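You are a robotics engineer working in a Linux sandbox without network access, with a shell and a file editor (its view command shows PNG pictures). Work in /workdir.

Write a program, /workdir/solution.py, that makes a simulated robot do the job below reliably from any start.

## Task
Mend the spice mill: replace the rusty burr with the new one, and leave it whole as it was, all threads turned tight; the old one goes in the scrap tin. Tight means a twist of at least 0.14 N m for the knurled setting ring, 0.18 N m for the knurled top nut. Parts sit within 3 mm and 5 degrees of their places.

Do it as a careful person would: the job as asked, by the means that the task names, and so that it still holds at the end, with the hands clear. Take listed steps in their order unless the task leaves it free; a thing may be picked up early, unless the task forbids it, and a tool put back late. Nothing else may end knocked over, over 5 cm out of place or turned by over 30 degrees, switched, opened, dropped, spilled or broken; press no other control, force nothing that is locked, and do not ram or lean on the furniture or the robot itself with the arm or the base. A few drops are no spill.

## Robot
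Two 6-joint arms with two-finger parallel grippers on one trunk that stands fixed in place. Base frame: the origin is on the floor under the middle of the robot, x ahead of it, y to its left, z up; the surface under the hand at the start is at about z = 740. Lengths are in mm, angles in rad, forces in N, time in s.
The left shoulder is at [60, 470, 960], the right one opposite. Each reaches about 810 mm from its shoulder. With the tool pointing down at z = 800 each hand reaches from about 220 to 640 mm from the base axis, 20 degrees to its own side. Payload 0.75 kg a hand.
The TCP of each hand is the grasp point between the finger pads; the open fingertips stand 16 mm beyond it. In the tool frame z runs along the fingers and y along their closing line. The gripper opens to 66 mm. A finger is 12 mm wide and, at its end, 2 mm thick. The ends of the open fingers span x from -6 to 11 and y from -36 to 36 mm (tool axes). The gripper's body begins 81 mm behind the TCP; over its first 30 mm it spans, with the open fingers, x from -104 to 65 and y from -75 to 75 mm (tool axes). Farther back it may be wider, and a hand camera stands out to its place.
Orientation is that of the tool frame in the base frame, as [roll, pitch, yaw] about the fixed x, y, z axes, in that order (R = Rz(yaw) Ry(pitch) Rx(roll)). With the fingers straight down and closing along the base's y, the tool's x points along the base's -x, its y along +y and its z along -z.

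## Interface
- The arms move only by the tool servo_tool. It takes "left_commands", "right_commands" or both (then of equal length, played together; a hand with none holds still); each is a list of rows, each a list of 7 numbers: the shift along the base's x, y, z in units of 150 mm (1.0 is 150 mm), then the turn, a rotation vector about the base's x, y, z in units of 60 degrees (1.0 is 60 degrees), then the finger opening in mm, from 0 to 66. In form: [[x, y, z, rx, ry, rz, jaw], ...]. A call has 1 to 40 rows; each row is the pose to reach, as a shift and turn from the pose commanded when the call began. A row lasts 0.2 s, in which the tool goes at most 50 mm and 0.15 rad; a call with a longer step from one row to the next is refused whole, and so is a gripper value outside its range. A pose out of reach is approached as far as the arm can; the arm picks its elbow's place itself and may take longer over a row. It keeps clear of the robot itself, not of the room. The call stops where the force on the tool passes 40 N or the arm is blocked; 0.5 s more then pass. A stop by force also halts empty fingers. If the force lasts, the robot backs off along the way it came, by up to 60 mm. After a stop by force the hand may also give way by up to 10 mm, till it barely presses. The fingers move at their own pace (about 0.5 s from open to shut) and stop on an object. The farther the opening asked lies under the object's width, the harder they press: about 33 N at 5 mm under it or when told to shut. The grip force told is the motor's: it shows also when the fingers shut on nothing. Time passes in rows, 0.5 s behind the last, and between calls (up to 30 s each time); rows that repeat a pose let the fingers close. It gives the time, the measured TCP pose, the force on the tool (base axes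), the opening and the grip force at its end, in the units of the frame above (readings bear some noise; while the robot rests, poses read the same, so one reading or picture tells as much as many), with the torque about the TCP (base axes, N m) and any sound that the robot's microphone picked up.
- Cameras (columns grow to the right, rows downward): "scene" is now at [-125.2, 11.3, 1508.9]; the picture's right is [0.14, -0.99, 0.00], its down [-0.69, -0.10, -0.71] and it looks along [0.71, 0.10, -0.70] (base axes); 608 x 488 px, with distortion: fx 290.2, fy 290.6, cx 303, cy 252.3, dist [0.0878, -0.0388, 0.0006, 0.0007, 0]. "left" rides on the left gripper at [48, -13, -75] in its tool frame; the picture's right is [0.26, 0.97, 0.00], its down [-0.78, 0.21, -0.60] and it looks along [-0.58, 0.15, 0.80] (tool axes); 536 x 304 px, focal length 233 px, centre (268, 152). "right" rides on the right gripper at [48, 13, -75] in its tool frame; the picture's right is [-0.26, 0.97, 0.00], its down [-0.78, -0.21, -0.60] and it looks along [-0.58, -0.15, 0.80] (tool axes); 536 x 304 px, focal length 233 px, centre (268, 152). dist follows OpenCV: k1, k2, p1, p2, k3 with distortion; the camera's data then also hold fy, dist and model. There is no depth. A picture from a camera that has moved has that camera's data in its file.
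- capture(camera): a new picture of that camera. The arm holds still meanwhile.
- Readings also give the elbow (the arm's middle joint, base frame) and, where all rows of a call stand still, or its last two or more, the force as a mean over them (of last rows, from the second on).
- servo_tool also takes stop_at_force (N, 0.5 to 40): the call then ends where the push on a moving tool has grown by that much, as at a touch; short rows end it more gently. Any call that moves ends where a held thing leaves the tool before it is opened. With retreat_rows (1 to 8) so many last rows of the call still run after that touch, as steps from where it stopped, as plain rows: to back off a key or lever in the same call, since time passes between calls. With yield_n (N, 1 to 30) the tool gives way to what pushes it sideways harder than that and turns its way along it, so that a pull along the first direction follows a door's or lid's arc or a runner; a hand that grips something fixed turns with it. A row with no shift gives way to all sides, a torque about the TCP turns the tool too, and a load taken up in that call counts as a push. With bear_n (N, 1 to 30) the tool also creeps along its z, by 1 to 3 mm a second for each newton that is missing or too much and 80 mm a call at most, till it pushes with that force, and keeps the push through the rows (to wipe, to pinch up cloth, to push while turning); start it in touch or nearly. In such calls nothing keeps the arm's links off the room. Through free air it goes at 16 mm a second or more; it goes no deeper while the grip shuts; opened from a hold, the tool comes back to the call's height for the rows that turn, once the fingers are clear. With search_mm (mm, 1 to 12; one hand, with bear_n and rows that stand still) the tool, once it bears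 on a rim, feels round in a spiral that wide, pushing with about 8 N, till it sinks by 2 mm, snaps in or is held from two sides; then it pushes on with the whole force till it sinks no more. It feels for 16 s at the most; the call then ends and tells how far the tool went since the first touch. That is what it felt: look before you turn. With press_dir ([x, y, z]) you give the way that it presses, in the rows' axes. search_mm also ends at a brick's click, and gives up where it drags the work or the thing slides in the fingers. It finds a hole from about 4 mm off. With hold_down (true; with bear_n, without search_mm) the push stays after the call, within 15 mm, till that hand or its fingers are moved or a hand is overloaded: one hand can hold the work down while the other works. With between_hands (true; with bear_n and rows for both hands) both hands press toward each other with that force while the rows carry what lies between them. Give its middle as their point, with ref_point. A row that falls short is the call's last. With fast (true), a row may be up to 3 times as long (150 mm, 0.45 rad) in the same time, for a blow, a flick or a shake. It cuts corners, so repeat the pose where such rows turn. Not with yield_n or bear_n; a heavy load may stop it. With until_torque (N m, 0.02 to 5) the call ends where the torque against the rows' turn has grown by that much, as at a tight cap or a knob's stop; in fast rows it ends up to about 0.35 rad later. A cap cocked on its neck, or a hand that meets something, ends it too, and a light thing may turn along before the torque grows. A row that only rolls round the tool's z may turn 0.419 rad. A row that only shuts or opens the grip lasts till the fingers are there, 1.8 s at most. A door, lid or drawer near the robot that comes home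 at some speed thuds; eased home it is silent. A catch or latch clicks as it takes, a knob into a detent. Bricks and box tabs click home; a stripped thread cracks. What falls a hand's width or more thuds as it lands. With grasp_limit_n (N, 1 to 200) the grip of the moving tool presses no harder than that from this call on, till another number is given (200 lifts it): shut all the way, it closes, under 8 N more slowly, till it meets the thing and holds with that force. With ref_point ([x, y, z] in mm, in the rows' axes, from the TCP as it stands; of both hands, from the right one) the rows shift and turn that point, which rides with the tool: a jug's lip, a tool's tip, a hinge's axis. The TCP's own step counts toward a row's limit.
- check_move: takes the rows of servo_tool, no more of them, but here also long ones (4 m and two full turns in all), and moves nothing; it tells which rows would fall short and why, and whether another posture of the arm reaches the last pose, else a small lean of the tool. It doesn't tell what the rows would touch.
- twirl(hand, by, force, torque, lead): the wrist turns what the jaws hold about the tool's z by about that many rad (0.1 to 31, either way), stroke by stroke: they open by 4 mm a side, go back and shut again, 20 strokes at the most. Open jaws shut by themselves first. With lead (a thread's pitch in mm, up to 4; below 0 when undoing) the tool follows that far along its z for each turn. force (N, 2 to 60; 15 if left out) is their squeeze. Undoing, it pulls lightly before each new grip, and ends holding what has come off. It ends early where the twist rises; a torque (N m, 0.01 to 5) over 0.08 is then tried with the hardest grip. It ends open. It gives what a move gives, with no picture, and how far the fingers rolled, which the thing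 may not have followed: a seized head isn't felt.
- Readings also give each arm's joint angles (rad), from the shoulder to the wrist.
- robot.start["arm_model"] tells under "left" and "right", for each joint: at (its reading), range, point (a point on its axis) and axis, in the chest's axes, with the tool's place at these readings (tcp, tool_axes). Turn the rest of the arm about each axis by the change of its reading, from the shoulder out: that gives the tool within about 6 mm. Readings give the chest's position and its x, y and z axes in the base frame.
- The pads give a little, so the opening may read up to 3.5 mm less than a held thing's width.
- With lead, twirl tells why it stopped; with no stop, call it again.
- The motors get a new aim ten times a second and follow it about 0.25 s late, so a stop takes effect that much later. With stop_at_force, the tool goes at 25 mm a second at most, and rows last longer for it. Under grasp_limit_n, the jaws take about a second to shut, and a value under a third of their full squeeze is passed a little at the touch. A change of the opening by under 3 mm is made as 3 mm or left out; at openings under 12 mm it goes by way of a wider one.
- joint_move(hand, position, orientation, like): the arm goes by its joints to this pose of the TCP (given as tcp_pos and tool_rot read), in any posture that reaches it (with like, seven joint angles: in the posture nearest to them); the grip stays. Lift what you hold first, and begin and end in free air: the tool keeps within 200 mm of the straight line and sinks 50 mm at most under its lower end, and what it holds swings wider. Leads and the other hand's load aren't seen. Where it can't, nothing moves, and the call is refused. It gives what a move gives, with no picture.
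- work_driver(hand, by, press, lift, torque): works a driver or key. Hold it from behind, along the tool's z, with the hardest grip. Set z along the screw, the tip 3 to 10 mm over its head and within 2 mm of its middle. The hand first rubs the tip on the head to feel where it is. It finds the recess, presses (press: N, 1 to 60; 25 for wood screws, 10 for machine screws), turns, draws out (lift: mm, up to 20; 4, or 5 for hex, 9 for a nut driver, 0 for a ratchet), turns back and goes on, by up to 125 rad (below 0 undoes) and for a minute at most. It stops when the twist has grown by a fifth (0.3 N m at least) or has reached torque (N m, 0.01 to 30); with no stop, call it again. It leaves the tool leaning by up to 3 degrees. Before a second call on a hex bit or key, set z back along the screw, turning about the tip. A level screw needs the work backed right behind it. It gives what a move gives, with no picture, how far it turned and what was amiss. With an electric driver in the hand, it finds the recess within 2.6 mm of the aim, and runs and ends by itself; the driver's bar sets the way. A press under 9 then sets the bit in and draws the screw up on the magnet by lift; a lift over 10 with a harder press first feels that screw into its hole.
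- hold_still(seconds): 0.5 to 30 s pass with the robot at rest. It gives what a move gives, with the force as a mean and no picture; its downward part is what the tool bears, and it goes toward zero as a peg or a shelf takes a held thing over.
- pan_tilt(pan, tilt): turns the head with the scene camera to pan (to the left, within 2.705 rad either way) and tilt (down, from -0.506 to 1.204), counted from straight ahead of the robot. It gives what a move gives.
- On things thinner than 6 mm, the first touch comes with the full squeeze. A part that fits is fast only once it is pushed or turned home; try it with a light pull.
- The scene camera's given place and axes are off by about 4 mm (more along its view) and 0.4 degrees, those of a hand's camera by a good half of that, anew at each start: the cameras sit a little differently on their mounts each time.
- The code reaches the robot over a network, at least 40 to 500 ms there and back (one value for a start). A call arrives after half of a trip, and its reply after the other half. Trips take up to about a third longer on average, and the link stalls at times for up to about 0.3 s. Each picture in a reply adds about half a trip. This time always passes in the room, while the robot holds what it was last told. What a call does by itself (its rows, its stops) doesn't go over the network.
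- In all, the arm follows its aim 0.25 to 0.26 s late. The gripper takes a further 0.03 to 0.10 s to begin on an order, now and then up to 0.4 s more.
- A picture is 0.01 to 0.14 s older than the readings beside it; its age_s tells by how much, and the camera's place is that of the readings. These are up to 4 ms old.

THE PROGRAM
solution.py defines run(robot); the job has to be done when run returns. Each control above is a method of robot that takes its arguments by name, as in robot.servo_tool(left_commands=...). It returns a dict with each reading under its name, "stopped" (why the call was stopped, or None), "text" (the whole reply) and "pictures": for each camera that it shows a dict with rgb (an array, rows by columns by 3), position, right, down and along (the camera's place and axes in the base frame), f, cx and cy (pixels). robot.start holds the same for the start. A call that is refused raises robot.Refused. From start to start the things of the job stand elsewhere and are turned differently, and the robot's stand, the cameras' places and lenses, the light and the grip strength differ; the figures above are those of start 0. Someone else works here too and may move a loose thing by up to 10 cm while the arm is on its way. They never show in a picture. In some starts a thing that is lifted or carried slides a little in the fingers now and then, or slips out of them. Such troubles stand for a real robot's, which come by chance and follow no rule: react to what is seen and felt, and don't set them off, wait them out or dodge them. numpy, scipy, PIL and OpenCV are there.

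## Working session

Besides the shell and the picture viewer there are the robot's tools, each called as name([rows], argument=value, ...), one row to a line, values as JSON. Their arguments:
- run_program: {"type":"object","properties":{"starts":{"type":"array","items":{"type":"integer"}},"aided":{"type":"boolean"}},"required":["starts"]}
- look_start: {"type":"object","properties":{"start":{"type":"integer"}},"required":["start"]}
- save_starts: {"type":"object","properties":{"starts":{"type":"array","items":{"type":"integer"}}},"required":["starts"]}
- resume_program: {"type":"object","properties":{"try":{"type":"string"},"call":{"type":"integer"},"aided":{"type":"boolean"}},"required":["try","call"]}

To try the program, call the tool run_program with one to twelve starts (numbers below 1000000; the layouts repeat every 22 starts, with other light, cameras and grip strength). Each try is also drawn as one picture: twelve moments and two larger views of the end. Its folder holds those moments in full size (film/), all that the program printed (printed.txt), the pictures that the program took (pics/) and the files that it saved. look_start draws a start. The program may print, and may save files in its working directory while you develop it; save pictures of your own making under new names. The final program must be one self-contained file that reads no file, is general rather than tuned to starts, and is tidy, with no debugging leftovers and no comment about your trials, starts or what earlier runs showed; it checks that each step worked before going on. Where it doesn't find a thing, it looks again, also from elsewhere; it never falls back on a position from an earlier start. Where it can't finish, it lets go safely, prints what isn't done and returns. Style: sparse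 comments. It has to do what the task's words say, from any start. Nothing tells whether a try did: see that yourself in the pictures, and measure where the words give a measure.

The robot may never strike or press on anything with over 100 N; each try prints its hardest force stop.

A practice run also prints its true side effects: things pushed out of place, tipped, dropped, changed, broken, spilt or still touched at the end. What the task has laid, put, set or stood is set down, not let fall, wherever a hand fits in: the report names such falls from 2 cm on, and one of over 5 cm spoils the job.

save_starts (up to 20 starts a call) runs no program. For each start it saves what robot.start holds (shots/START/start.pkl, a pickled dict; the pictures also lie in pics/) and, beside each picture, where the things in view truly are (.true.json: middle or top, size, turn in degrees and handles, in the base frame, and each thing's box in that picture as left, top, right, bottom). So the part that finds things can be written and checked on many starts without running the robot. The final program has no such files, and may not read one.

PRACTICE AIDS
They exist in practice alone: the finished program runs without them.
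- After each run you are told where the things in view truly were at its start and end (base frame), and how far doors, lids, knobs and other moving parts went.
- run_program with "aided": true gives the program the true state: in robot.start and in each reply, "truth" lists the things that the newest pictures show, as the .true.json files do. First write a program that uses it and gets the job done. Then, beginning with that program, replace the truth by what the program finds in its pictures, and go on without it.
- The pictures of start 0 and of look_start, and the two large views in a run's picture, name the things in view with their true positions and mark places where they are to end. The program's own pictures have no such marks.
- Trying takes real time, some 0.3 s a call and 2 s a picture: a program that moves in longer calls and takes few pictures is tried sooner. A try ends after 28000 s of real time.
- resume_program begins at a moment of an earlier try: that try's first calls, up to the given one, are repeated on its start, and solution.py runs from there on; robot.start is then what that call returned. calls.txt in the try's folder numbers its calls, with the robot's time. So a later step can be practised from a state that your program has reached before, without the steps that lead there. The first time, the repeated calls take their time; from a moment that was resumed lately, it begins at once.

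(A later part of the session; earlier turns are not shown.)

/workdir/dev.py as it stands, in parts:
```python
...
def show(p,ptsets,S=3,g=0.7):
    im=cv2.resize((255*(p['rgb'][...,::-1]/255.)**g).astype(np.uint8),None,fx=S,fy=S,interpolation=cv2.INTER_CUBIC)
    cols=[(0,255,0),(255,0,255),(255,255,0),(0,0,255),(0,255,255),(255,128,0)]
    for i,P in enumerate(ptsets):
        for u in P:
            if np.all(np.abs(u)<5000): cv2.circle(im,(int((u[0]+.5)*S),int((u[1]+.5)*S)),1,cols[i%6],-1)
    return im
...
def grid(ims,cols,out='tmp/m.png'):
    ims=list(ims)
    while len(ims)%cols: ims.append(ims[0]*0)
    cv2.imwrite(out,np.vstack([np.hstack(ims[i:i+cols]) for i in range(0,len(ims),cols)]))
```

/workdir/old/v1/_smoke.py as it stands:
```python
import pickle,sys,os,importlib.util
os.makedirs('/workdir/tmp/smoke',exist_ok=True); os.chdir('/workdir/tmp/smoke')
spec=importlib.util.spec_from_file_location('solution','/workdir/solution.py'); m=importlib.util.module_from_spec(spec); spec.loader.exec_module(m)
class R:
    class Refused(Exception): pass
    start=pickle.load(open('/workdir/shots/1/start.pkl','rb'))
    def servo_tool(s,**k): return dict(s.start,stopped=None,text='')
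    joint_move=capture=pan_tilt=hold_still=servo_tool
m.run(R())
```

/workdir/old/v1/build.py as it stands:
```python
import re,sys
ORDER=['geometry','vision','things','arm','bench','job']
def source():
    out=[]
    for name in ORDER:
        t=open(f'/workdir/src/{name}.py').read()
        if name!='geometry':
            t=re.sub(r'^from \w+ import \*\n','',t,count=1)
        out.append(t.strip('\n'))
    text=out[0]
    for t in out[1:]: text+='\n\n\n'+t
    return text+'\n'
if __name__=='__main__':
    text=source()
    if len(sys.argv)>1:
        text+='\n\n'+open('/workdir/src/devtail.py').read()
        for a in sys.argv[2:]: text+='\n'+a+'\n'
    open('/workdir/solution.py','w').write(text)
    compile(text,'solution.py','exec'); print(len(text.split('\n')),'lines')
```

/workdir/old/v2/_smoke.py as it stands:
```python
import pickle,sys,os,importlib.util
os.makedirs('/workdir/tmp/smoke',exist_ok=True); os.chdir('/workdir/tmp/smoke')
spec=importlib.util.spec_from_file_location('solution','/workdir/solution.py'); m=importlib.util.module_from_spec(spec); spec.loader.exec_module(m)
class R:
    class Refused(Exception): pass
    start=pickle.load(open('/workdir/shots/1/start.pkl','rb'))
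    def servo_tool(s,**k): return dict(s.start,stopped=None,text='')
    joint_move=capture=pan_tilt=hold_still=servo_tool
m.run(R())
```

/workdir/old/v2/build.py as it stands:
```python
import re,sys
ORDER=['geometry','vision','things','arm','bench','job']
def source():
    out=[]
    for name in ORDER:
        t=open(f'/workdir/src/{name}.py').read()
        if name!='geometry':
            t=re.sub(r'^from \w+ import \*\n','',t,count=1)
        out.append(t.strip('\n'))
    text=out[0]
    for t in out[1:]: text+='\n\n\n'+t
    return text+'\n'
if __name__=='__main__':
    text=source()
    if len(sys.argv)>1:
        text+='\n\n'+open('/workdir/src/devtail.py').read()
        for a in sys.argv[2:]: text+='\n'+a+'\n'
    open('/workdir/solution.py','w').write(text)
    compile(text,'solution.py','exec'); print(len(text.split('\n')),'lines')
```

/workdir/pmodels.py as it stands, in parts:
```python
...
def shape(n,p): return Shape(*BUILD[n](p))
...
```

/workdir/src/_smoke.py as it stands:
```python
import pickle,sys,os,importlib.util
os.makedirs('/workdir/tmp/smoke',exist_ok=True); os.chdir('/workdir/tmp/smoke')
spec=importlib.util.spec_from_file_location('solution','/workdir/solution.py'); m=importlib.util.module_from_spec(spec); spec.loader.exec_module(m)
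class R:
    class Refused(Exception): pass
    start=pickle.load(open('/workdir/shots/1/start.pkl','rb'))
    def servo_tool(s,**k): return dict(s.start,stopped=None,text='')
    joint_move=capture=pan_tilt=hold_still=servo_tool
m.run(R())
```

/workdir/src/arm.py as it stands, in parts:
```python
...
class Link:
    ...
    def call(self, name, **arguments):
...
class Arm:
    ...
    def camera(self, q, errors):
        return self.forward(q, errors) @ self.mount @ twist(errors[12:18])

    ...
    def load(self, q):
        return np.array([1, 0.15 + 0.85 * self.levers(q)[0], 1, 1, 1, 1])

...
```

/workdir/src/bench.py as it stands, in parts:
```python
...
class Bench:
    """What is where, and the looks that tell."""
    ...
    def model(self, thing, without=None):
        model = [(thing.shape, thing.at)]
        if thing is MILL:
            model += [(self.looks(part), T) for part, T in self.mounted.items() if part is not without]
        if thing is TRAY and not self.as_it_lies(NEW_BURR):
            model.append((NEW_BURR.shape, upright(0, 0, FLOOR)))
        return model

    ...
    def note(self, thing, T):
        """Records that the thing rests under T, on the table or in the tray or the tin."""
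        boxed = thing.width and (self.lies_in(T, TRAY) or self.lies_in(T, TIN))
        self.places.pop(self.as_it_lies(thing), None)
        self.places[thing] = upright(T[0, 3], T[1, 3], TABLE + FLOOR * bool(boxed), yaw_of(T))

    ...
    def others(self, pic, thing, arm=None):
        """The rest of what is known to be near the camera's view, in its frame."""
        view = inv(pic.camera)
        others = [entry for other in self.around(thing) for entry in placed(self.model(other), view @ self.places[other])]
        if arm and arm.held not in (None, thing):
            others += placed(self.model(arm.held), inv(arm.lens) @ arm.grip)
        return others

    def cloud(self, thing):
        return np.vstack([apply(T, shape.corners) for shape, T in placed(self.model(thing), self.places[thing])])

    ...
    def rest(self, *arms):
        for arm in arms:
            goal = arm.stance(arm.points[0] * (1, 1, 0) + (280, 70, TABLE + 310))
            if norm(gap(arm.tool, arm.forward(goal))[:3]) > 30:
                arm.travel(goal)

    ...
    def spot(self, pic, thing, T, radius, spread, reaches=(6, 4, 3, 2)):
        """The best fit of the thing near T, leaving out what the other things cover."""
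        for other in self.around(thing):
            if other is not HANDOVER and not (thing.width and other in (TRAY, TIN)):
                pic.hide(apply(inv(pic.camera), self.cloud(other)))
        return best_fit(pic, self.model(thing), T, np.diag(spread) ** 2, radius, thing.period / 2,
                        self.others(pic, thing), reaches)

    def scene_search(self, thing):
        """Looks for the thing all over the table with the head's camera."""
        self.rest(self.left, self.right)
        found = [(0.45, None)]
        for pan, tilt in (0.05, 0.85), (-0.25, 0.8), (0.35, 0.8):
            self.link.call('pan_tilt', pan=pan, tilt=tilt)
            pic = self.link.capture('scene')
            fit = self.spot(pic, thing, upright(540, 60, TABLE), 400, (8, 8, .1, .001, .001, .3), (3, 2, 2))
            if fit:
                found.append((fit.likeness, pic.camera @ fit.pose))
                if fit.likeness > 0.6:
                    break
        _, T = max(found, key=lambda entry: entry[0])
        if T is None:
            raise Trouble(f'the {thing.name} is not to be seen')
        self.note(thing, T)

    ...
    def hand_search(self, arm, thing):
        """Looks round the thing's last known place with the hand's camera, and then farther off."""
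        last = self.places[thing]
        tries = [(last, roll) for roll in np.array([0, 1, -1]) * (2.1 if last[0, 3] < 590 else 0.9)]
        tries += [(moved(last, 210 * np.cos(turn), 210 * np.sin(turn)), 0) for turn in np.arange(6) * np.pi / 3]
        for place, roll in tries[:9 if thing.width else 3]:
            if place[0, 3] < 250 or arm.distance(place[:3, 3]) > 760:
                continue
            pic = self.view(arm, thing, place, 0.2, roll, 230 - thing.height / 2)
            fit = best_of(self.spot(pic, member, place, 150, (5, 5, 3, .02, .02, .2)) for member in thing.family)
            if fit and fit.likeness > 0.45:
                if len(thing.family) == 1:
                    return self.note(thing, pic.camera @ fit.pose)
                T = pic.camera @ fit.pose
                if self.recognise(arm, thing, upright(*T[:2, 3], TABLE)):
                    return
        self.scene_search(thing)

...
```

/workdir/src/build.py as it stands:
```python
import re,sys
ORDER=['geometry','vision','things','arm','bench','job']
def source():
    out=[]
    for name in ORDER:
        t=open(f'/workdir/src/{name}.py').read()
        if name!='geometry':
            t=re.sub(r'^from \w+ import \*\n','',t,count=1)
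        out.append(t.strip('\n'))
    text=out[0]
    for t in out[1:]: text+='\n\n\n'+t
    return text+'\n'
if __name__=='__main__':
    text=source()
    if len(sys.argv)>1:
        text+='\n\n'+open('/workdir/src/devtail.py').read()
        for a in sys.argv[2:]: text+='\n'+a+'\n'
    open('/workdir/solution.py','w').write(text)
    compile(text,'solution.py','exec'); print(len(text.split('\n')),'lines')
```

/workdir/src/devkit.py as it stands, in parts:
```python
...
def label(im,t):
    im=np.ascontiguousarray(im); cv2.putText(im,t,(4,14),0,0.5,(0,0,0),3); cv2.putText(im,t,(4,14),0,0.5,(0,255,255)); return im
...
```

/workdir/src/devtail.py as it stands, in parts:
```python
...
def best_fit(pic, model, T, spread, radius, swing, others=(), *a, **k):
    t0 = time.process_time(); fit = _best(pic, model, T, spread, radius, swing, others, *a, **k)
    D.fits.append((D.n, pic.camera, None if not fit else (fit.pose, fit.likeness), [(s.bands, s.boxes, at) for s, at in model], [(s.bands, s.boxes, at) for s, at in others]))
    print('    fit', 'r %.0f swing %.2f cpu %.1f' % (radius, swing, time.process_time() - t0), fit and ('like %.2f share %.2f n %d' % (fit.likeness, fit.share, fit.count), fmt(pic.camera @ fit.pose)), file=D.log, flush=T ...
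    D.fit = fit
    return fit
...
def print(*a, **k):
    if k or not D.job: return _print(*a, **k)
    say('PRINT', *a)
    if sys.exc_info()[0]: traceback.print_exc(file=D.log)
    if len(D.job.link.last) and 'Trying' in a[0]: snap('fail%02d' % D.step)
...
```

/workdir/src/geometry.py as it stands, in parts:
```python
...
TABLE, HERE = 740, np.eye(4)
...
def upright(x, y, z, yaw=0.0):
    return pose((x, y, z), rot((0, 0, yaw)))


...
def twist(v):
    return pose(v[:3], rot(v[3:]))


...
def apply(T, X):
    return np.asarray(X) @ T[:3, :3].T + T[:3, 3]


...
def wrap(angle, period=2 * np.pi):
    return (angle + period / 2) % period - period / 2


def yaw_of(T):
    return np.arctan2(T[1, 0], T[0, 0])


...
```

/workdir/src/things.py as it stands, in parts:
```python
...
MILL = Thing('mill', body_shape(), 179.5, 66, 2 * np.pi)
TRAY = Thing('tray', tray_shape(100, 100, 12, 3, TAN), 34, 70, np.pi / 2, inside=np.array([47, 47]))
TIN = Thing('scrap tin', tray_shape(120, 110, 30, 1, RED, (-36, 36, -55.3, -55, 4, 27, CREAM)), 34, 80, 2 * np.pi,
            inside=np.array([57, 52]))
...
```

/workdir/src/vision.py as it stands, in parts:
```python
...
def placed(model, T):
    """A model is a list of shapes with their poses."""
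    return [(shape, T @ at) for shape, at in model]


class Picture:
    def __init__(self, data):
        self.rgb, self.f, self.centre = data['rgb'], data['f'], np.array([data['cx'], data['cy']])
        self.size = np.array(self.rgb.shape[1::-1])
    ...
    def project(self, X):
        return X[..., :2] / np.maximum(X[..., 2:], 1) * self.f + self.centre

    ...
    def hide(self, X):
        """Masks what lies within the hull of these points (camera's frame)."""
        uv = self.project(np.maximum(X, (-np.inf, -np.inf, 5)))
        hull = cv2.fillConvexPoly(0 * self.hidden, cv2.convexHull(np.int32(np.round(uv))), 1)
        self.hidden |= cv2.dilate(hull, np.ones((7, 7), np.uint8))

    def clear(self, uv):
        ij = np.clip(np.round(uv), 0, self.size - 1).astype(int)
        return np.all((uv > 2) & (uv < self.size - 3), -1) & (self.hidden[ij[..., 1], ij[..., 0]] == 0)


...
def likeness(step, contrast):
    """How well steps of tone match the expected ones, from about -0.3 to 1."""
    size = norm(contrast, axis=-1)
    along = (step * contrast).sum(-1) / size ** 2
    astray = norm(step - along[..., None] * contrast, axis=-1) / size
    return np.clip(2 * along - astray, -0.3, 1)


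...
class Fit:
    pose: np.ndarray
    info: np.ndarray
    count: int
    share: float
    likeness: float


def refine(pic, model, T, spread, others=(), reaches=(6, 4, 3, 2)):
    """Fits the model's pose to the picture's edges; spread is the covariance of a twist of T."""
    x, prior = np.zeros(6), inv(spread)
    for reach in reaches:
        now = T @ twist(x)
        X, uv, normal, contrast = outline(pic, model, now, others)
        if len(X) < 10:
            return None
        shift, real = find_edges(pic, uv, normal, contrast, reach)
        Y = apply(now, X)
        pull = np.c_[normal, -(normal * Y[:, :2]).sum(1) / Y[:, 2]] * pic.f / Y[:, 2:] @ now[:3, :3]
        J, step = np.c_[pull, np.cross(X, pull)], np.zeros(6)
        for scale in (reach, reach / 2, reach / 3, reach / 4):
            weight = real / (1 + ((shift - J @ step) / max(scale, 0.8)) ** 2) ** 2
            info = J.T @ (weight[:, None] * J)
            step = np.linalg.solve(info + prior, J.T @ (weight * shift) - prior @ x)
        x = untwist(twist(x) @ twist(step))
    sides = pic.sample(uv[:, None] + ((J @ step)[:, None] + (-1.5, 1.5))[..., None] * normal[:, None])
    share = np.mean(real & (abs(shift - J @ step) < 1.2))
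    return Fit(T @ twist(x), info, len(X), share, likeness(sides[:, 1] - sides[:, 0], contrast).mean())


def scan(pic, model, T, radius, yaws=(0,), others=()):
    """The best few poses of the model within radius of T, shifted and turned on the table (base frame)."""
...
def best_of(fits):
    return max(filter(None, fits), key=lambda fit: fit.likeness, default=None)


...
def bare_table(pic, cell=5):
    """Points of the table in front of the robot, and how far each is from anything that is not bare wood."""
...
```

```bash
cd /workdir; python src/build.py dev && cd src && timeout 500 python _smoke.py 2>&1 | tail -20; tail -20 /workdir/tmp/smoke/out.txt; grep -n "Error" /workdir/tmp/smoke/log.txt | sort | uniq -c | head
```

```text
1720 lines
#48 0s PRINT Trying to find the new burr: the fingertips did not touch where they should.
#90 0s PRINT Trying to find the new burr: the fingertips did not touch where they should.
#132 0s PRINT Trying to find the new burr: the fingertips did not touch where they should.
#174 0s PRINT Trying to find the new burr: the fingertips did not touch where they should.
#216 0s PRINT Trying to find the new burr: the fingertips did not touch where they should.
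#258 0s PRINT Trying to find the new burr: the fingertips did not touch where they should.
#300 0s PRINT Trying to find the new burr: the fingertips did not touch where they should.
#342 0s PRINT Trying to find the new burr: the fingertips did not touch where they should.
#348 0s PRINT Not done: find the new burr; measure the mill; take off the top nut; take off the crank; take off the setting ring; take off the hopper; take off the rusty burr; put the rusty burr in th
#201 0s located tray [388.0 -65.9 740.0] yaw -8.6 tilt 0.0  
#206 0s located new burr [387.1 -65.6 744.0] yaw -8.6 tilt 0.0  
#216 0s PRINT Trying to find the new burr: the fingertips did not touch where they should.
#216 0s == step 1 find the new burr wall 27
#222 0s scene tray [387.4 -65.3 740.0] yaw -7.1 tilt 0.0 
#243 0s located tray [388.0 -65.9 740.0] yaw -8.6 tilt 0.0  
#248 0s located new burr [387.1 -65.6 744.0] yaw -8.6 tilt 0.0  
#258 0s PRINT Trying to find the new burr: the fingertips did not touch where they should.
#258 0s == step 1 find the new burr wall 31
#264 0s scene tray [387.4 -65.3 740.0] yaw -7.1 tilt 0.0 
#285 0s located tray [388.0 -65.9 740.0] yaw -8.6 tilt 0.0  
#290 0s located new burr [387.1 -65.6 744.0] yaw -8.6 tilt 0.0  
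#300 0s PRINT Trying to find the new burr: the fingertips did not touch where they should.
#300 0s == step 1 find the new burr wall 35
#306 0s scene tray [387.4 -65.3 740.0] yaw -7.1 tilt 0.0 
#327 0s located tray [388.0 -65.9 740.0] yaw -8.6 tilt 0.0  
#332 0s located new burr [387.1 -65.6 744.0] yaw -8.6 tilt 0.0  
#342 0s PRINT Trying to find the new burr: the fingertips did not touch where they should.
#348 0s PRINT Not done: find the new burr; measure the mill; take off the top nut; take off the crank; take off the setting ring; take off the hopper; take off the rusty burr; put the rusty burr in the scrap tin; fetch the new burr; fit the new burr; fit the hopper; fit the setting ring; fit the crank; fit the top nut; set the crank straight.
#348 0s end, wall 39
```

```bash
cd /workdir/src; cat > _t9.py <<'EOF'
from vf import *
from bench import *
class R:
    class Refused(Exception): pass
def truth(s):
    T={}
    for c in ['scene','left','right']:
        for th in json.load(open(f'/workdir/shots/{s}/pics/000_{c}.true.json'))['things']: T[th['name']]=th
    return T
for s in map(int,sys.argv[1:]):
    R.start=pickle.load(open(f'/workdir/shots/{s}/start.pkl','rb')); b=Bench(R); T=truth(s); out=[]
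    for th,name in ((MILL,'spice mill body'),(TIN,'scrap tin'),(TRAY,'spare part tray')):
        t0=time.time(); pic=Picture(R.start['pictures']['scene'])
        fit=b.spot(pic,th,upright(540,60,TABLE),400,(8,8,.1,.001,.001,.3),(3,2,2))
        P=pic.camera@fit.pose; t=T.get(name); c=t and (t.get('centre') or t.get('top'))
        if fit.likeness>0.45: b.note(th,P)
        out.append('%s %.2f d %3.0f dyaw %4.0f %.1fs'%(th.name,fit.likeness,norm(P[:2,3]-c[:2]) if t else -1,np.degrees(wrap(yaw_of(P)-np.radians(t['yaw']),th.period)) if t else 0,time.time()-t0))
    print(s,' | '.join(out),flush=True)
EOF
(timeout 550 python _t9.py $(seq 0 21) > /workdir/tmp/a.txt 2>&1 & timeout 550 python _t9.py $(seq 100 119) > /workdir/tmp/b.txt 2>&1; wait); cat /workdir/tmp/a.txt /workdir/tmp/b.txt
```

```text
0 mill 0.82 d   6 dyaw    1 6.8s | scrap tin 0.91 d   5 dyaw    0 3.0s | tray 0.91 d   4 dyaw    1 1.0s
1 mill 0.90 d   4 dyaw   -2 5.2s | scrap tin 0.73 d   9 dyaw    5 2.4s | tray 0.86 d   3 dyaw   -0 0.8s
2 mill 0.81 d  10 dyaw   -1 5.6s | scrap tin 0.92 d  13 dyaw    2 2.4s | tray 0.84 d  11 dyaw    1 0.9s
3 mill 0.85 d   6 dyaw   -2 5.6s | scrap tin 0.59 d  12 dyaw    1 2.5s | tray 0.93 d   8 dyaw    0 0.9s
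4 mill 0.86 d   8 dyaw   -1 6.3s | scrap tin 0.61 d  15 dyaw   -2 2.7s | tray 0.87 d  14 dyaw    1 0.9s
5 mill 0.88 d  19 dyaw   -0 6.3s | scrap tin 0.89 d  21 dyaw    0 2.6s | tray 0.90 d  18 dyaw   -0 0.9s
6 mill 0.86 d  12 dyaw   -1 6.0s | scrap tin 0.61 d  41 dyaw -101 2.6s | tray 0.84 d  12 dyaw    1 0.9s
7 mill 0.85 d  11 dyaw   -0 6.4s | scrap tin 0.88 d  11 dyaw   -2 2.6s | tray 0.85 d  12 dyaw    1 0.8s
8 mill 0.79 d  10 dyaw   -6 5.1s | scrap tin 0.77 d  25 dyaw   96 2.3s | tray 0.89 d  12 dyaw    1 0.8s
9 mill 0.97 d   7 dyaw   -2 5.3s | scrap tin 0.81 d  10 dyaw   -1 2.3s | tray 0.84 d  10 dyaw   -0 0.8s
10 mill 0.92 d   5 dyaw   -1 5.2s | scrap tin 0.70 d  49 dyaw  100 2.3s | tray 0.89 d   7 dyaw    1 0.8s
11 mill 0.83 d   3 dyaw   -1 5.4s | scrap tin 0.93 d   1 dyaw   -1 2.3s | tray 0.90 d   1 dyaw    0 0.8s
12 mill 0.94 d   6 dyaw   -1 5.0s | scrap tin 0.64 d  46 dyaw   99 2.3s | tray 0.86 d   4 dyaw    0 0.8s
13 mill 0.91 d   5 dyaw   -0 5.6s | scrap tin 0.85 d   9 dyaw    2 2.5s | tray 0.93 d   8 dyaw    1 0.8s
14 mill 0.84 d  10 dyaw   -1 6.8s | scrap tin 0.74 d   9 dyaw   72 2.9s | tray 0.85 d   9 dyaw   -0 0.9s
15 mill 0.84 d  10 dyaw  171 5.3s | scrap tin 0.22 d 326 dyaw -178 2.3s | tray 0.87 d   9 dyaw   -0 0.8s
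16 mill 0.88 d   7 dyaw   -1 5.3s | scrap tin 0.97 d   3 dyaw   -1 2.4s | tray 0.73 d   4 dyaw    1 0.8s
17 mill 0.88 d   3 dyaw   -0 5.5s | scrap tin 0.95 d   7 dyaw   -1 2.5s | tray 0.98 d   4 dyaw    2 0.9s
18 mill 0.90 d  10 dyaw    0 6.4s | scrap tin 0.81 d  11 dyaw    1 2.7s | tray 0.98 d   8 dyaw    0 0.9s
19 mill 0.90 d   8 dyaw    0 5.6s | scrap tin 0.60 d  16 dyaw   83 2.5s | tray 0.90 d   7 dyaw    1 0.9s
20 mill 0.87 d   6 dyaw   -1 6.4s | scrap tin 0.88 d  12 dyaw   -1 2.9s | tray 0.83 d   9 dyaw   -2 1.0s
21 mill 0.83 d  11 dyaw   -2 5.3s | scrap tin 0.61 d  47 dyaw  101 2.5s | tray 0.82 d   7 dyaw    1 0.8s
100 mill 0.89 d   7 dyaw   -1 6.3s | scrap tin 0.93 d  11 dyaw    1 2.9s | tray 0.87 d  10 dyaw   -0 1.0s
101 mill 0.84 d  14 dyaw   -0 6.1s | scrap tin 0.64 d  17 dyaw   -1 2.7s | tray 0.92 d  16 dyaw    1 0.9s
102 mill 0.85 d   8 dyaw   -2 6.1s | scrap tin 0.75 d  16 dyaw   90 2.6s | tray 0.85 d   6 dyaw   -1 0.9s
103 mill 0.85 d   9 dyaw   -1 6.1s | scrap tin 0.30 d 121 dyaw  -91 2.4s | tray 0.85 d  13 dyaw    1 0.8s
104 mill 0.90 d   5 dyaw   -1 5.7s | scrap tin 0.92 d  10 dyaw   -1 2.4s | tray 0.75 d   8 dyaw    0 0.8s
105 mill 0.84 d  11 dyaw   -1 6.3s | scrap tin 0.84 d  14 dyaw   -3 2.7s | tray 0.96 d  13 dyaw    1 0.9s
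106 mill 0.92 d   3 dyaw    0 6.2s | scrap tin 0.79 d   7 dyaw    2 2.7s | tray 0.92 d   6 dyaw    0 0.9s
107 mill 0.81 d   8 dyaw   -1 5.6s | scrap tin 0.96 d   6 dyaw   -1 2.4s | tray 0.89 d   6 dyaw   -0 0.8s
108 mill 0.90 d   4 dyaw   -1 5.1s | scrap tin 0.63 d  37 dyaw  154 2.3s | tray 0.74 d   6 dyaw    2 0.8s
109 mill 0.83 d  22 dyaw   -3 5.0s | scrap tin 0.60 d  23 dyaw  -81 2.2s | tray 0.72 d  18 dyaw   -2 0.7s
110 mill 0.86 d   3 dyaw   -1 6.8s | scrap tin 0.73 d   5 dyaw   -1 2.8s | tray 0.94 d 283 dyaw   31 0.9s
111 mill 0.85 d   6 dyaw   -0 6.3s | scrap tin 0.84 d  10 dyaw   -1 2.7s | tray 0.92 d   9 dyaw    1 0.9s
112 mill 0.78 d   5 dyaw   -0 5.6s | scrap tin 0.89 d   7 dyaw    0 2.5s | tray 0.87 d   5 dyaw   -0 0.8s
113 mill 0.88 d   7 dyaw   -2 6.4s | scrap tin 0.34 d 246 dyaw  171 2.6s | tray 0.83 d  10 dyaw   -2 0.9s
114 mill 0.90 d   5 dyaw   -0 5.8s | scrap tin 0.18 d  80 dyaw -100 2.5s | tray 0.93 d   7 dyaw   -1 0.8s
115 mill 0.90 d   8 dyaw   -0 5.4s | scrap tin 0.87 d   5 dyaw    1 2.5s | tray 0.91 d   7 dyaw    1 0.8s
116 mill 0.84 d  19 dyaw   -0 5.8s | scrap tin 0.52 d  69 dyaw  -89 2.6s | tray 0.89 d  15 dyaw   -0 0.9s
117 mill 0.89 d   6 dyaw   -1 5.7s | scrap tin 1.00 d   9 dyaw   -2 2.7s | tray 0.96 d 510 dyaw   21 0.8s
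118 mill 0.81 d   3 dyaw   -2 5.4s | scrap tin 0.92 d   8 dyaw   -2 2.4s | tray 0.93 d   7 dyaw    1 0.8s
119 mill 0.95 d   6 dyaw   -1 5.4s | scrap tin 0.88 d  12 dyaw   -1 2.5s | tray 0.90 d  12 dyaw    1 0.8s
```

```bash
cd /workdir/src; python - <<'EOF'
from vf import *
ims=[]
for s in (110,117,114,116,113,103):
    d=pickle.load(open(f'/workdir/shots/{s}/start.pkl','rb'))['pictures']['scene']
    ims.append(label(show(d['rgb'],S=1),str(s)))
    if s in (110,117):
        for c in ['scene','left','right']:
            for th in json.load(open(f'/workdir/shots/{s}/pics/000_{c}.true.json'))['things']: print(s,c,th['name'],th.get('centre') or th.get('top'))
grid(ims,3)
EOF
```

```text
110 scene spice mill body [511.0, 243.0, 826.0]
110 scene new burr [437.0, -10.0, 761.0]
110 scene mill hopper [512.0, 243.0, 850.0]
110 scene mill crank [547.0, 261.0, 907.0]
110 scene knurled setting ring [512.0, 243.0, 884.0]
110 scene knurled top nut [512.0, 243.0, 910.0]
110 scene rusty burr [512.0, 243.0, 827.0]
110 scene scrap tin [614.0, -81.0, 744.0]
110 scene spare part tray [437.0, -10.0, 746.0]
110 left spice mill body [511.0, 243.0, 826.0]
110 left new burr [437.0, -10.0, 761.0]
110 left mill hopper [512.0, 243.0, 850.0]
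110 left mill crank [547.0, 261.0, 907.0]
110 left knurled setting ring [512.0, 243.0, 884.0]
110 left knurled top nut [512.0, 243.0, 910.0]
110 left rusty burr [512.0, 243.0, 827.0]
110 left scrap tin [614.0, -81.0, 744.0]
110 left spare part tray [437.0, -10.0, 746.0]
110 right spice mill body [511.0, 243.0, 826.0]
110 right new burr [437.0, -10.0, 761.0]
110 right mill hopper [512.0, 243.0, 850.0]
110 right mill crank [547.0, 261.0, 907.0]
110 right knurled setting ring [512.0, 243.0, 884.0]
110 right knurled top nut [512.0, 243.0, 910.0]
110 right rusty burr [512.0, 243.0, 827.0]
110 right scrap tin [614.0, -81.0, 744.0]
110 right spare part tray [437.0, -10.0, 746.0]
117 scene spice mill body [392.0, 25.0, 826.0]
117 scene new burr [421.0, -158.0, 761.0]
117 scene mill hopper [393.0, 25.0, 850.0]
117 scene mill crank [395.0, 65.0, 907.0]
117 scene knurled setting ring [393.0, 25.0, 884.0]
117 scene knurled top nut [393.0, 25.0, 910.0]
117 scene rusty burr [393.0, 25.0, 827.0]
117 scene scrap tin [598.0, -180.0, 744.0]
117 scene spare part tray [421.0, -158.0, 746.0]
117 scene scrap tin [598.0, -180.0, 755.0]
117 left spice mill body [392.0, 25.0, 826.0]
117 left new burr [421.0, -158.0, 761.0]
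117 left mill hopper [393.0, 25.0, 850.0]
117 left mill crank [395.0, 65.0, 907.0]
117 left knurled setting ring [393.0, 25.0, 884.0]
117 left knurled top nut [393.0, 25.0, 910.0]
117 left rusty burr [393.0, 25.0, 827.0]
117 left scrap tin [598.0, -180.0, 744.0]
117 left spare part tray [421.0, -158.0, 746.0]
117 left scrap tin [598.0, -180.0, 755.0]
117 right spice mill body [392.0, 25.0, 826.0]
117 right new burr [421.0, -158.0, 761.0]
117 right mill hopper [393.0, 25.0, 850.0]
117 right mill crank [395.0, 65.0, 907.0]
117 right knurled setting ring [393.0, 25.0, 884.0]
117 right knurled top nut [393.0, 25.0, 910.0]
117 right rusty burr [393.0, 25.0, 827.0]
117 right scrap tin [598.0, -180.0, 744.0]
117 right spare part tray [421.0, -158.0, 746.0]
117 right scrap tin [598.0, -180.0, 755.0]
```

View /workdir/tmp/m.png

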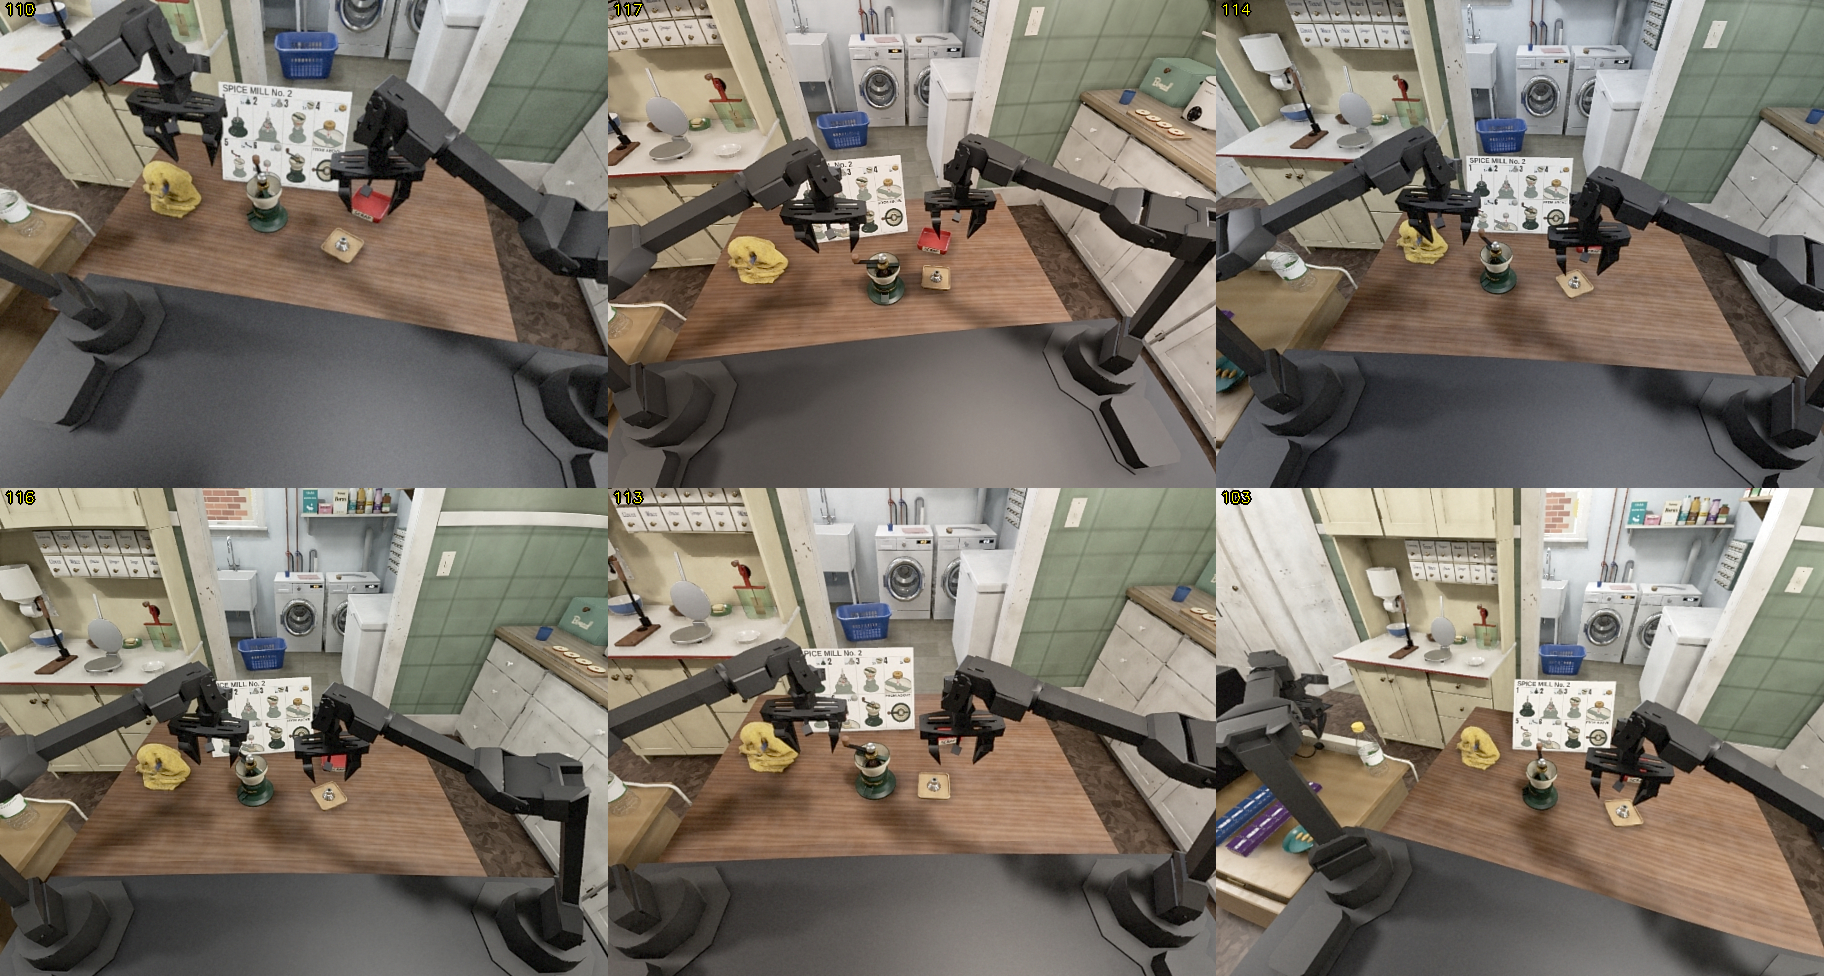

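```bash
cd /workdir/src; cat > _a1.py <<'EOF'
from vf import *
from bench import *
import vision
class R:
    class Refused(Exception): pass
for s in (110,117):
    R.start=pickle.load(open(f'/workdir/shots/{s}/start.pkl','rb')); b=Bench(R)
    for th in (MILL,TIN,TRAY):
        pic=Picture(R.start['pictures']['scene'])
        fit=b.spot(pic,th,upright(540,60,TABLE),400,(8,8,.1,.001,.001,.3),(3,2,2))
        P=pic.camera@fit.pose; b.note(th,P)
        print(s,th.name,P[:3,3],fit.count,fit.likeness,fit.share)
    for st in scan(pic,b.model(TRAY),upright(540,60,TABLE),400,np.linspace(-.78,.78,7),b.others(pic,TRAY)):
        f=refine(pic,b.model(TRAY),inv(pic.camera)@st,np.diag([8,8,.1,.001,.001,.3])**2,b.others(pic,TRAY),(3,2,2))
        print(st[:3,3],f and (f.count,f.likeness))
EOF
python _a1.py
```

```text
110 mill [513.75 244.56 740.  ] 96 0.8559991081209972 0.8854166666666666
110 scrap tin [616.6  -85.06 740.  ] 49 0.7259879739195549 0.7142857142857143
110 tray [ 699.66 -114.25  740.  ] 11 0.9441295619531261 0.9090909090909091
[ 694.32 -110.36  740.  ] (11, np.float64(0.9441295619531261))
[435.78  -7.48 740.  ] (40, np.float64(0.8779583087491106))
[435.78  -7.48 740.  ] (40, np.float64(0.8781179630481525))
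117 mill [397.47  28.48 740.  ] 91 0.8939620503627056 1.0
117 scrap tin [ 606.92 -179.    740.  ] 36 1.0 0.9722222222222222
117 tray [706.36 264.46 740.  ] 15 0.9588550989733631 0.7333333333333333
[ 428.5  -155.74  740.  ] (27, np.float64(0.8397554148629972))
[705.04 216.35 740.  ] (17, np.float64(0.5668956196603145))
[705.04 259.79 740.  ] (15, np.float64(0.963335038832802))
```

```bash
cd /workdir/src; python - <<'EOF'
import re
def sub(f,a,b,n=1):
    t=open(f).read(); assert t.count(a)>=1,(f,a); open(f,'w').write(t.replace(a,b) if n==0 else t.replace(a,b,n))
sub('vision.py','''    count: int
    share: float
    likeness: float
''','''    likeness: float
    score: float  # less than the likeness where much of the thing is out of sight
''')
sub('vision.py','''    share = np.mean(real & (abs(shift - J @ step) < 1.2))
    return Fit(T @ twist(x), info, len(X), share, likeness(sides[:, 1] - sides[:, 0], contrast).mean())
''','''    alike = likeness(sides[:, 1] - sides[:, 0], contrast).mean()
    in_sight = pic.clear(pic.project(corners_of(placed(model, now)))).mean()
    return Fit(T @ twist(x), info, alike, alike * min(1, 0.3 + in_sight))
''')
sub('vision.py','''    return [(shape, T @ at) for shape, at in model]
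''','''    return [(shape, T @ at) for shape, at in model]


def corners_of(model):
    return np.vstack([apply(at, shape.corners) for shape, at in model])
''')
sub('vision.py','key=lambda fit: fit.likeness','key=lambda fit: fit.score')
sub('bench.py','''np.vstack([apply(T, shape.corners) for shape, T in placed(self.model(thing), self.places[thing])])''','corners_of(placed(self.model(thing), self.places[thing]))')
sub('bench.py','''                found.append((fit.likeness, pic.camera @ fit.pose))
                if fit.likeness > 0.6:''','''                found.append((fit.score, pic.camera @ fit.pose))
                if fit.score > 0.6:''')
sub('bench.py','if fit and fit.likeness > 0.45:','if fit and fit.score > 0.45:')
sub('devtail.py',"'like %.2f share %.2f n %d' % (fit.likeness, fit.share, fit.count)","'like %.2f score %.2f' % (fit.likeness, fit.score)")
sub('_t9.py','fit.likeness','fit.score',0)
EOF
cat > sub.py <<'EOF'
def sub(f,a,b,n=1):
    f='/workdir/src/'+f
    t=open(f).read(); assert t.count(a)>=1,(f,a)
    assert n==0 or t.count(a)==1,('ambiguous',f,a)
    open(f,'w').write(t.replace(a,b))
EOF
(timeout 550 python _t9.py $(seq 100 109) > /workdir/tmp/a.txt 2>&1 & timeout 550 python _t9.py $(seq 110 119) > /workdir/tmp/b.txt 2>&1; wait); cat /workdir/tmp/a.txt /workdir/tmp/b.txt; cd ..; python src/build.py dev
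```

```text
100 mill 0.89 d   7 dyaw   -1 6.5s | scrap tin 0.93 d  11 dyaw    1 2.9s | tray 0.87 d  10 dyaw   -0 1.0s
101 mill 0.84 d  14 dyaw   -0 5.7s | scrap tin 0.64 d  17 dyaw   -1 2.6s | tray 0.92 d  16 dyaw    1 0.9s
102 mill 0.85 d   8 dyaw   -2 5.8s | scrap tin 0.75 d  16 dyaw   90 2.5s | tray 0.85 d   6 dyaw   -1 0.9s
103 mill 0.85 d   9 dyaw   -1 5.7s | scrap tin 0.30 d 121 dyaw  -91 2.4s | tray 0.85 d  13 dyaw    1 0.8s
104 mill 0.90 d   5 dyaw   -1 5.5s | scrap tin 0.92 d  10 dyaw   -1 2.4s | tray 0.75 d   8 dyaw    0 0.8s
105 mill 0.84 d  11 dyaw   -1 6.2s | scrap tin 0.84 d  14 dyaw   -3 2.6s | tray 0.96 d  13 dyaw    1 0.8s
106 mill 0.92 d   3 dyaw    0 6.1s | scrap tin 0.79 d   7 dyaw    2 2.7s | tray 0.92 d   6 dyaw    0 0.9s
107 mill 0.81 d   8 dyaw   -1 5.9s | scrap tin 0.96 d   6 dyaw   -1 2.5s | tray 0.89 d   6 dyaw   -0 0.9s
108 mill 0.90 d   4 dyaw   -1 5.3s | scrap tin 0.63 d  37 dyaw  154 2.4s | tray 0.74 d   6 dyaw    2 0.8s
109 mill 0.83 d  22 dyaw   -3 5.3s | scrap tin 0.60 d  23 dyaw  -81 2.3s | tray 0.72 d  18 dyaw   -2 0.7s
110 mill 0.86 d   3 dyaw   -1 7.8s | scrap tin 0.73 d   5 dyaw   -1 3.3s | tray 0.88 d   3 dyaw    1 1.1s
111 mill 0.85 d   6 dyaw   -0 7.1s | scrap tin 0.84 d  10 dyaw   -1 3.2s | tray 0.92 d   9 dyaw    1 1.1s
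112 mill 0.78 d   5 dyaw   -0 6.4s | scrap tin 0.89 d   7 dyaw    0 2.7s | tray 0.87 d   5 dyaw   -0 0.9s
113 mill 0.88 d   7 dyaw   -2 6.9s | scrap tin 0.30 d 246 dyaw  171 2.8s | tray 0.83 d  10 dyaw   -2 0.9s
114 mill 0.90 d   5 dyaw   -0 5.9s | scrap tin 0.18 d  80 dyaw -100 2.5s | tray 0.93 d   7 dyaw   -1 0.8s
115 mill 0.90 d   8 dyaw   -0 5.3s | scrap tin 0.87 d   5 dyaw    1 2.3s | tray 0.91 d   7 dyaw    1 0.8s
116 mill 0.84 d  19 dyaw   -0 5.9s | scrap tin 0.52 d  69 dyaw  -89 2.6s | tray 0.89 d  15 dyaw   -0 0.9s
117 mill 0.89 d   6 dyaw   -1 5.4s | scrap tin 1.00 d   9 dyaw   -2 2.4s | tray 0.96 d 510 dyaw   21 0.8s
118 mill 0.81 d   3 dyaw   -2 5.1s | scrap tin 0.92 d   8 dyaw   -2 2.2s | tray 0.93 d   7 dyaw    1 0.7s
119 mill 0.95 d   6 dyaw   -1 4.8s | scrap tin 0.88 d  12 dyaw   -1 2.1s | tray 0.90 d  12 dyaw    1 0.7s
1724 lines
```

```bash
cd /workdir/src; python - <<'EOF'
from sub import sub
sub('bench.py','''    def scene_search(self, thing):
        """Looks for the thing all over the table with the head's camera."""
        self.rest(self.left, self.right)
        found = [(0.45, None)]
        for pan, tilt in (0.05, 0.85), (-0.25, 0.8), (0.35, 0.8):
            self.link.call('pan_tilt', pan=pan, tilt=tilt)
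            pic = self.link.capture('scene')
            fit = self.spot(pic, thing, upright(540, 60, TABLE), 400, (8, 8, .1, .001, .001, .3), (3, 2, 2))
            if fit:
                found.append((fit.score, pic.camera @ fit.pose))
                if fit.score > 0.6:
                    break
        _, T = max(found, key=lambda entry: entry[0])
''','''    def candidates(self, thing):
        """Places where the head's camera may show the thing, with scores; it should have bare wood round it."""
        for pan, tilt in (0.05, 0.85), (-0.25, 0.8), (0.35, 0.8):
            self.link.call('pan_tilt', pan=pan, tilt=tilt)
            pic = self.link.capture('scene')
            points, room = bare_table(pic)
            for _ in range(3):
                fit = self.spot(pic, thing, upright(540, 60, TABLE), 400, (8, 8, .1, .001, .001, .3), (3, 2, 2))
                if fit:
                    T = pic.camera @ fit.pose
                    ring = abs(norm(points - T[:3, 3], axis=1) - thing.radius - 15) < 10
                    yield fit.score * min(1, np.sum(room[ring] > 0) / (0.55 * ring.sum() + 1)), T
                    pic.hide(corners_of(placed(self.model(thing), fit.pose)))

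    def scene_search(self, thing):
        self.rest(self.left, self.right)
        found = [(0.4, None)]
        for score, T in self.candidates(thing):
            found.append((score, T))
            if score > 0.65:
                break
        _, T = max(found, key=lambda entry: entry[0])
''')
EOF
cat > _t9.py <<'EOF'
from vf import *
from bench import *
class R:
    class Refused(Exception): pass
    def pan_tilt(**k): return R.start
    def capture(**k): return R.start
def truth(s):
    T={}
    for c in ['scene','left','right']:
        for th in json.load(open(f'/workdir/shots/{s}/pics/000_{c}.true.json'))['things']: T[th['name']]=th
    return T
for s in map(int,sys.argv[1:]):
    R.start=pickle.load(open(f'/workdir/shots/{s}/start.pkl','rb')); b=Bench(R); T=truth(s); out=[]
    for th,name in ((MILL,'spice mill body'),(TIN,'scrap tin'),(TRAY,'spare part tray')):
        t=T.get(name); c=t and (t.get('centre') or t.get('top')); found=[]
        for sc,P in islice(b.candidates(th),2 if th is not MILL else 1): found.append((sc,P))
        out.append(th.name+' '+', '.join('%.2f d %3.0f'%(sc,norm(P[:2,3]-c[:2])) for sc,P in found))
        sc,P=max(found,key=lambda e:e[0])
        if sc>0.4: b.note(th,P)
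    print(s,' | '.join(out),flush=True)
EOF
(timeout 550 python _t9.py $(seq 0 21) > /workdir/tmp/a.txt 2>&1 & timeout 550 python _t9.py $(seq 100 119) > /workdir/tmp/b.txt 2>&1; wait); cat /workdir/tmp/a.txt /workdir/tmp/b.txt; cd ..; python src/build.py dev
```

```text
0 mill 0.82 d   6 | scrap tin 0.91 d   5, 0.20 d 221 | tray 0.91 d   4, 0.40 d 228
1 mill 0.90 d   4 | scrap tin 0.73 d   9, 0.17 d 143 | tray 0.86 d   3, 0.15 d 317
2 mill 0.81 d  10 | scrap tin 0.92 d  13, 0.26 d 215 | tray 0.84 d  11, 0.34 d 317
3 mill 0.85 d   6 | scrap tin 0.24 d  12, 0.29 d 235 | tray 0.93 d   8, 0.46 d 358
4 mill 0.86 d   8 | scrap tin 0.33 d  15, 0.26 d 337 | tray 0.87 d  14, 0.00 d 441
5 mill 0.88 d  19 | scrap tin 0.89 d  21, 0.28 d 206 | tray 0.90 d  18, 0.35 d 271
6 mill 0.86 d  12 | scrap tin 0.61 d  41, 0.17 d 228 | tray 0.84 d  12, 0.36 d 177
7 mill 0.85 d  11 | scrap tin 0.87 d  11, 0.36 d 160 | tray 0.85 d  12, 0.00 d 750
8 mill 0.79 d  10 | scrap tin 0.77 d  25, 0.11 d 213 | tray 0.89 d  12, 0.00 d 470
9 mill 0.97 d   7 | scrap tin 0.81 d  10, 0.81 d  10 | tray 0.84 d  10, 0.84 d  10
10 mill 0.92 d   5 | scrap tin 0.59 d  49, 0.29 d 314 | tray 0.89 d   7, 0.00 d 588
11 mill 0.83 d   3 | scrap tin 0.93 d   1, 0.11 d 200 | tray 0.90 d   1, 0.38 d 394
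12 mill 0.94 d   6 | scrap tin 0.64 d  46, 0.64 d  46 | tray 0.86 d   4, 0.40 d 346
13 mill 0.91 d   5 | scrap tin 0.85 d   9, 0.16 d 104 | tray 0.93 d   8, 0.45 d 242
14 mill 0.84 d  10 | scrap tin 0.64 d   9, 0.07 d  32 | tray 0.85 d   9, 0.85 d   9
15 mill 0.84 d  10 | scrap tin 0.13 d 326, 0.26 d   1 | tray 0.87 d   9, 0.71 d 417
16 mill 0.88 d   7 | scrap tin 0.97 d   3, 0.24 d 212 | tray 0.73 d   4, 0.00 d 698
17 mill 0.88 d   3 | scrap tin 0.95 d   7, 0.95 d   7 | tray 0.98 d   4, 0.00 d 341
18 mill 0.90 d  10 | scrap tin 0.81 d  11, 0.14 d 245 | tray 0.98 d   8, 0.15 d 333
19 mill 0.90 d   8 | scrap tin 0.60 d  16, 0.60 d  16 | tray 0.90 d   7, 0.00 d 522
20 mill 0.87 d   6 | scrap tin 0.88 d  12, 0.25 d 673 | tray 0.83 d   9, 0.31 d 332
21 mill 0.83 d  11 | scrap tin 0.61 d  47, 0.61 d  47 | tray 0.82 d   7, 0.28 d 271
100 mill 0.89 d   7 | scrap tin 0.93 d  11, 0.31 d 294 | tray 0.87 d  10, 0.35 d 532
101 mill 0.84 d  14 | scrap tin 0.64 d  17, 0.28 d 272 | tray 0.92 d  16, 0.51 d 404
102 mill 0.85 d   8 | scrap tin 0.62 d  16, 0.62 d  16 | tray 0.85 d   6, 0.00 d 518
103 mill 0.85 d   9 | scrap tin 0.26 d 121, 0.15 d 291 | tray 0.85 d  13, 0.00 d 391
104 mill 0.90 d   5 | scrap tin 0.92 d  10, 0.26 d 213 | tray 0.75 d   8, 0.00 d 660
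105 mill 0.84 d  11 | scrap tin 0.84 d  14, 0.18 d 271 | tray 0.96 d  13, 0.32 d 226
106 mill 0.92 d   3 | scrap tin 0.52 d   7, 0.22 d 250 | tray 0.92 d   6, 0.31 d 291
107 mill 0.81 d   8 | scrap tin 0.96 d   6, 0.30 d 210 | tray 0.89 d   6, 0.57 d 625
108 mill 0.90 d   4 | scrap tin 0.44 d  37, 0.23 d 663 | tray 0.74 d   6, 0.29 d 317
109 mill 0.83 d  22 | scrap tin 0.60 d  23, 0.60 d  23 | tray 0.72 d  18, 0.43 d 345
110 mill 0.86 d   3 | scrap tin 0.73 d   5, 0.22 d 232 | tray 0.88 d   3, 0.26 d 283
111 mill 0.85 d   6 | scrap tin 0.84 d  10, 0.40 d 571 | tray 0.92 d   9, 0.00 d 752
112 mill 0.78 d   5 | scrap tin 0.89 d   7, 0.28 d 212 | tray 0.87 d   5, 0.25 d 295
113 mill 0.88 d   7 | scrap tin 0.30 d 246, 0.25 d  14 | tray 0.83 d  10, 0.06 d 304
114 mill 0.90 d   5 | scrap tin 0.12 d  80, 0.12 d  80 | tray 0.93 d   7, 0.60 d 484
115 mill 0.90 d   8 | scrap tin 0.87 d   5, 0.20 d 175 | tray 0.91 d   7, 0.29 d 225
116 mill 0.84 d  19 | scrap tin 0.38 d  69, 0.34 d 195 | tray 0.92 d  16, 0.00 d 382
117 mill 0.89 d   6 | scrap tin 1.00 d   9, 0.30 d 241 | tray 0.39 d 510, 0.84 d  10
118 mill 0.81 d   3 | scrap tin 0.92 d   8, 0.13 d 222 | tray 0.93 d   7, 0.32 d 645
119 mill 0.95 d   6 | scrap tin 0.88 d  12, 0.88 d  12 | tray 0.90 d  12, 0.90 d  12
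1733 lines
```

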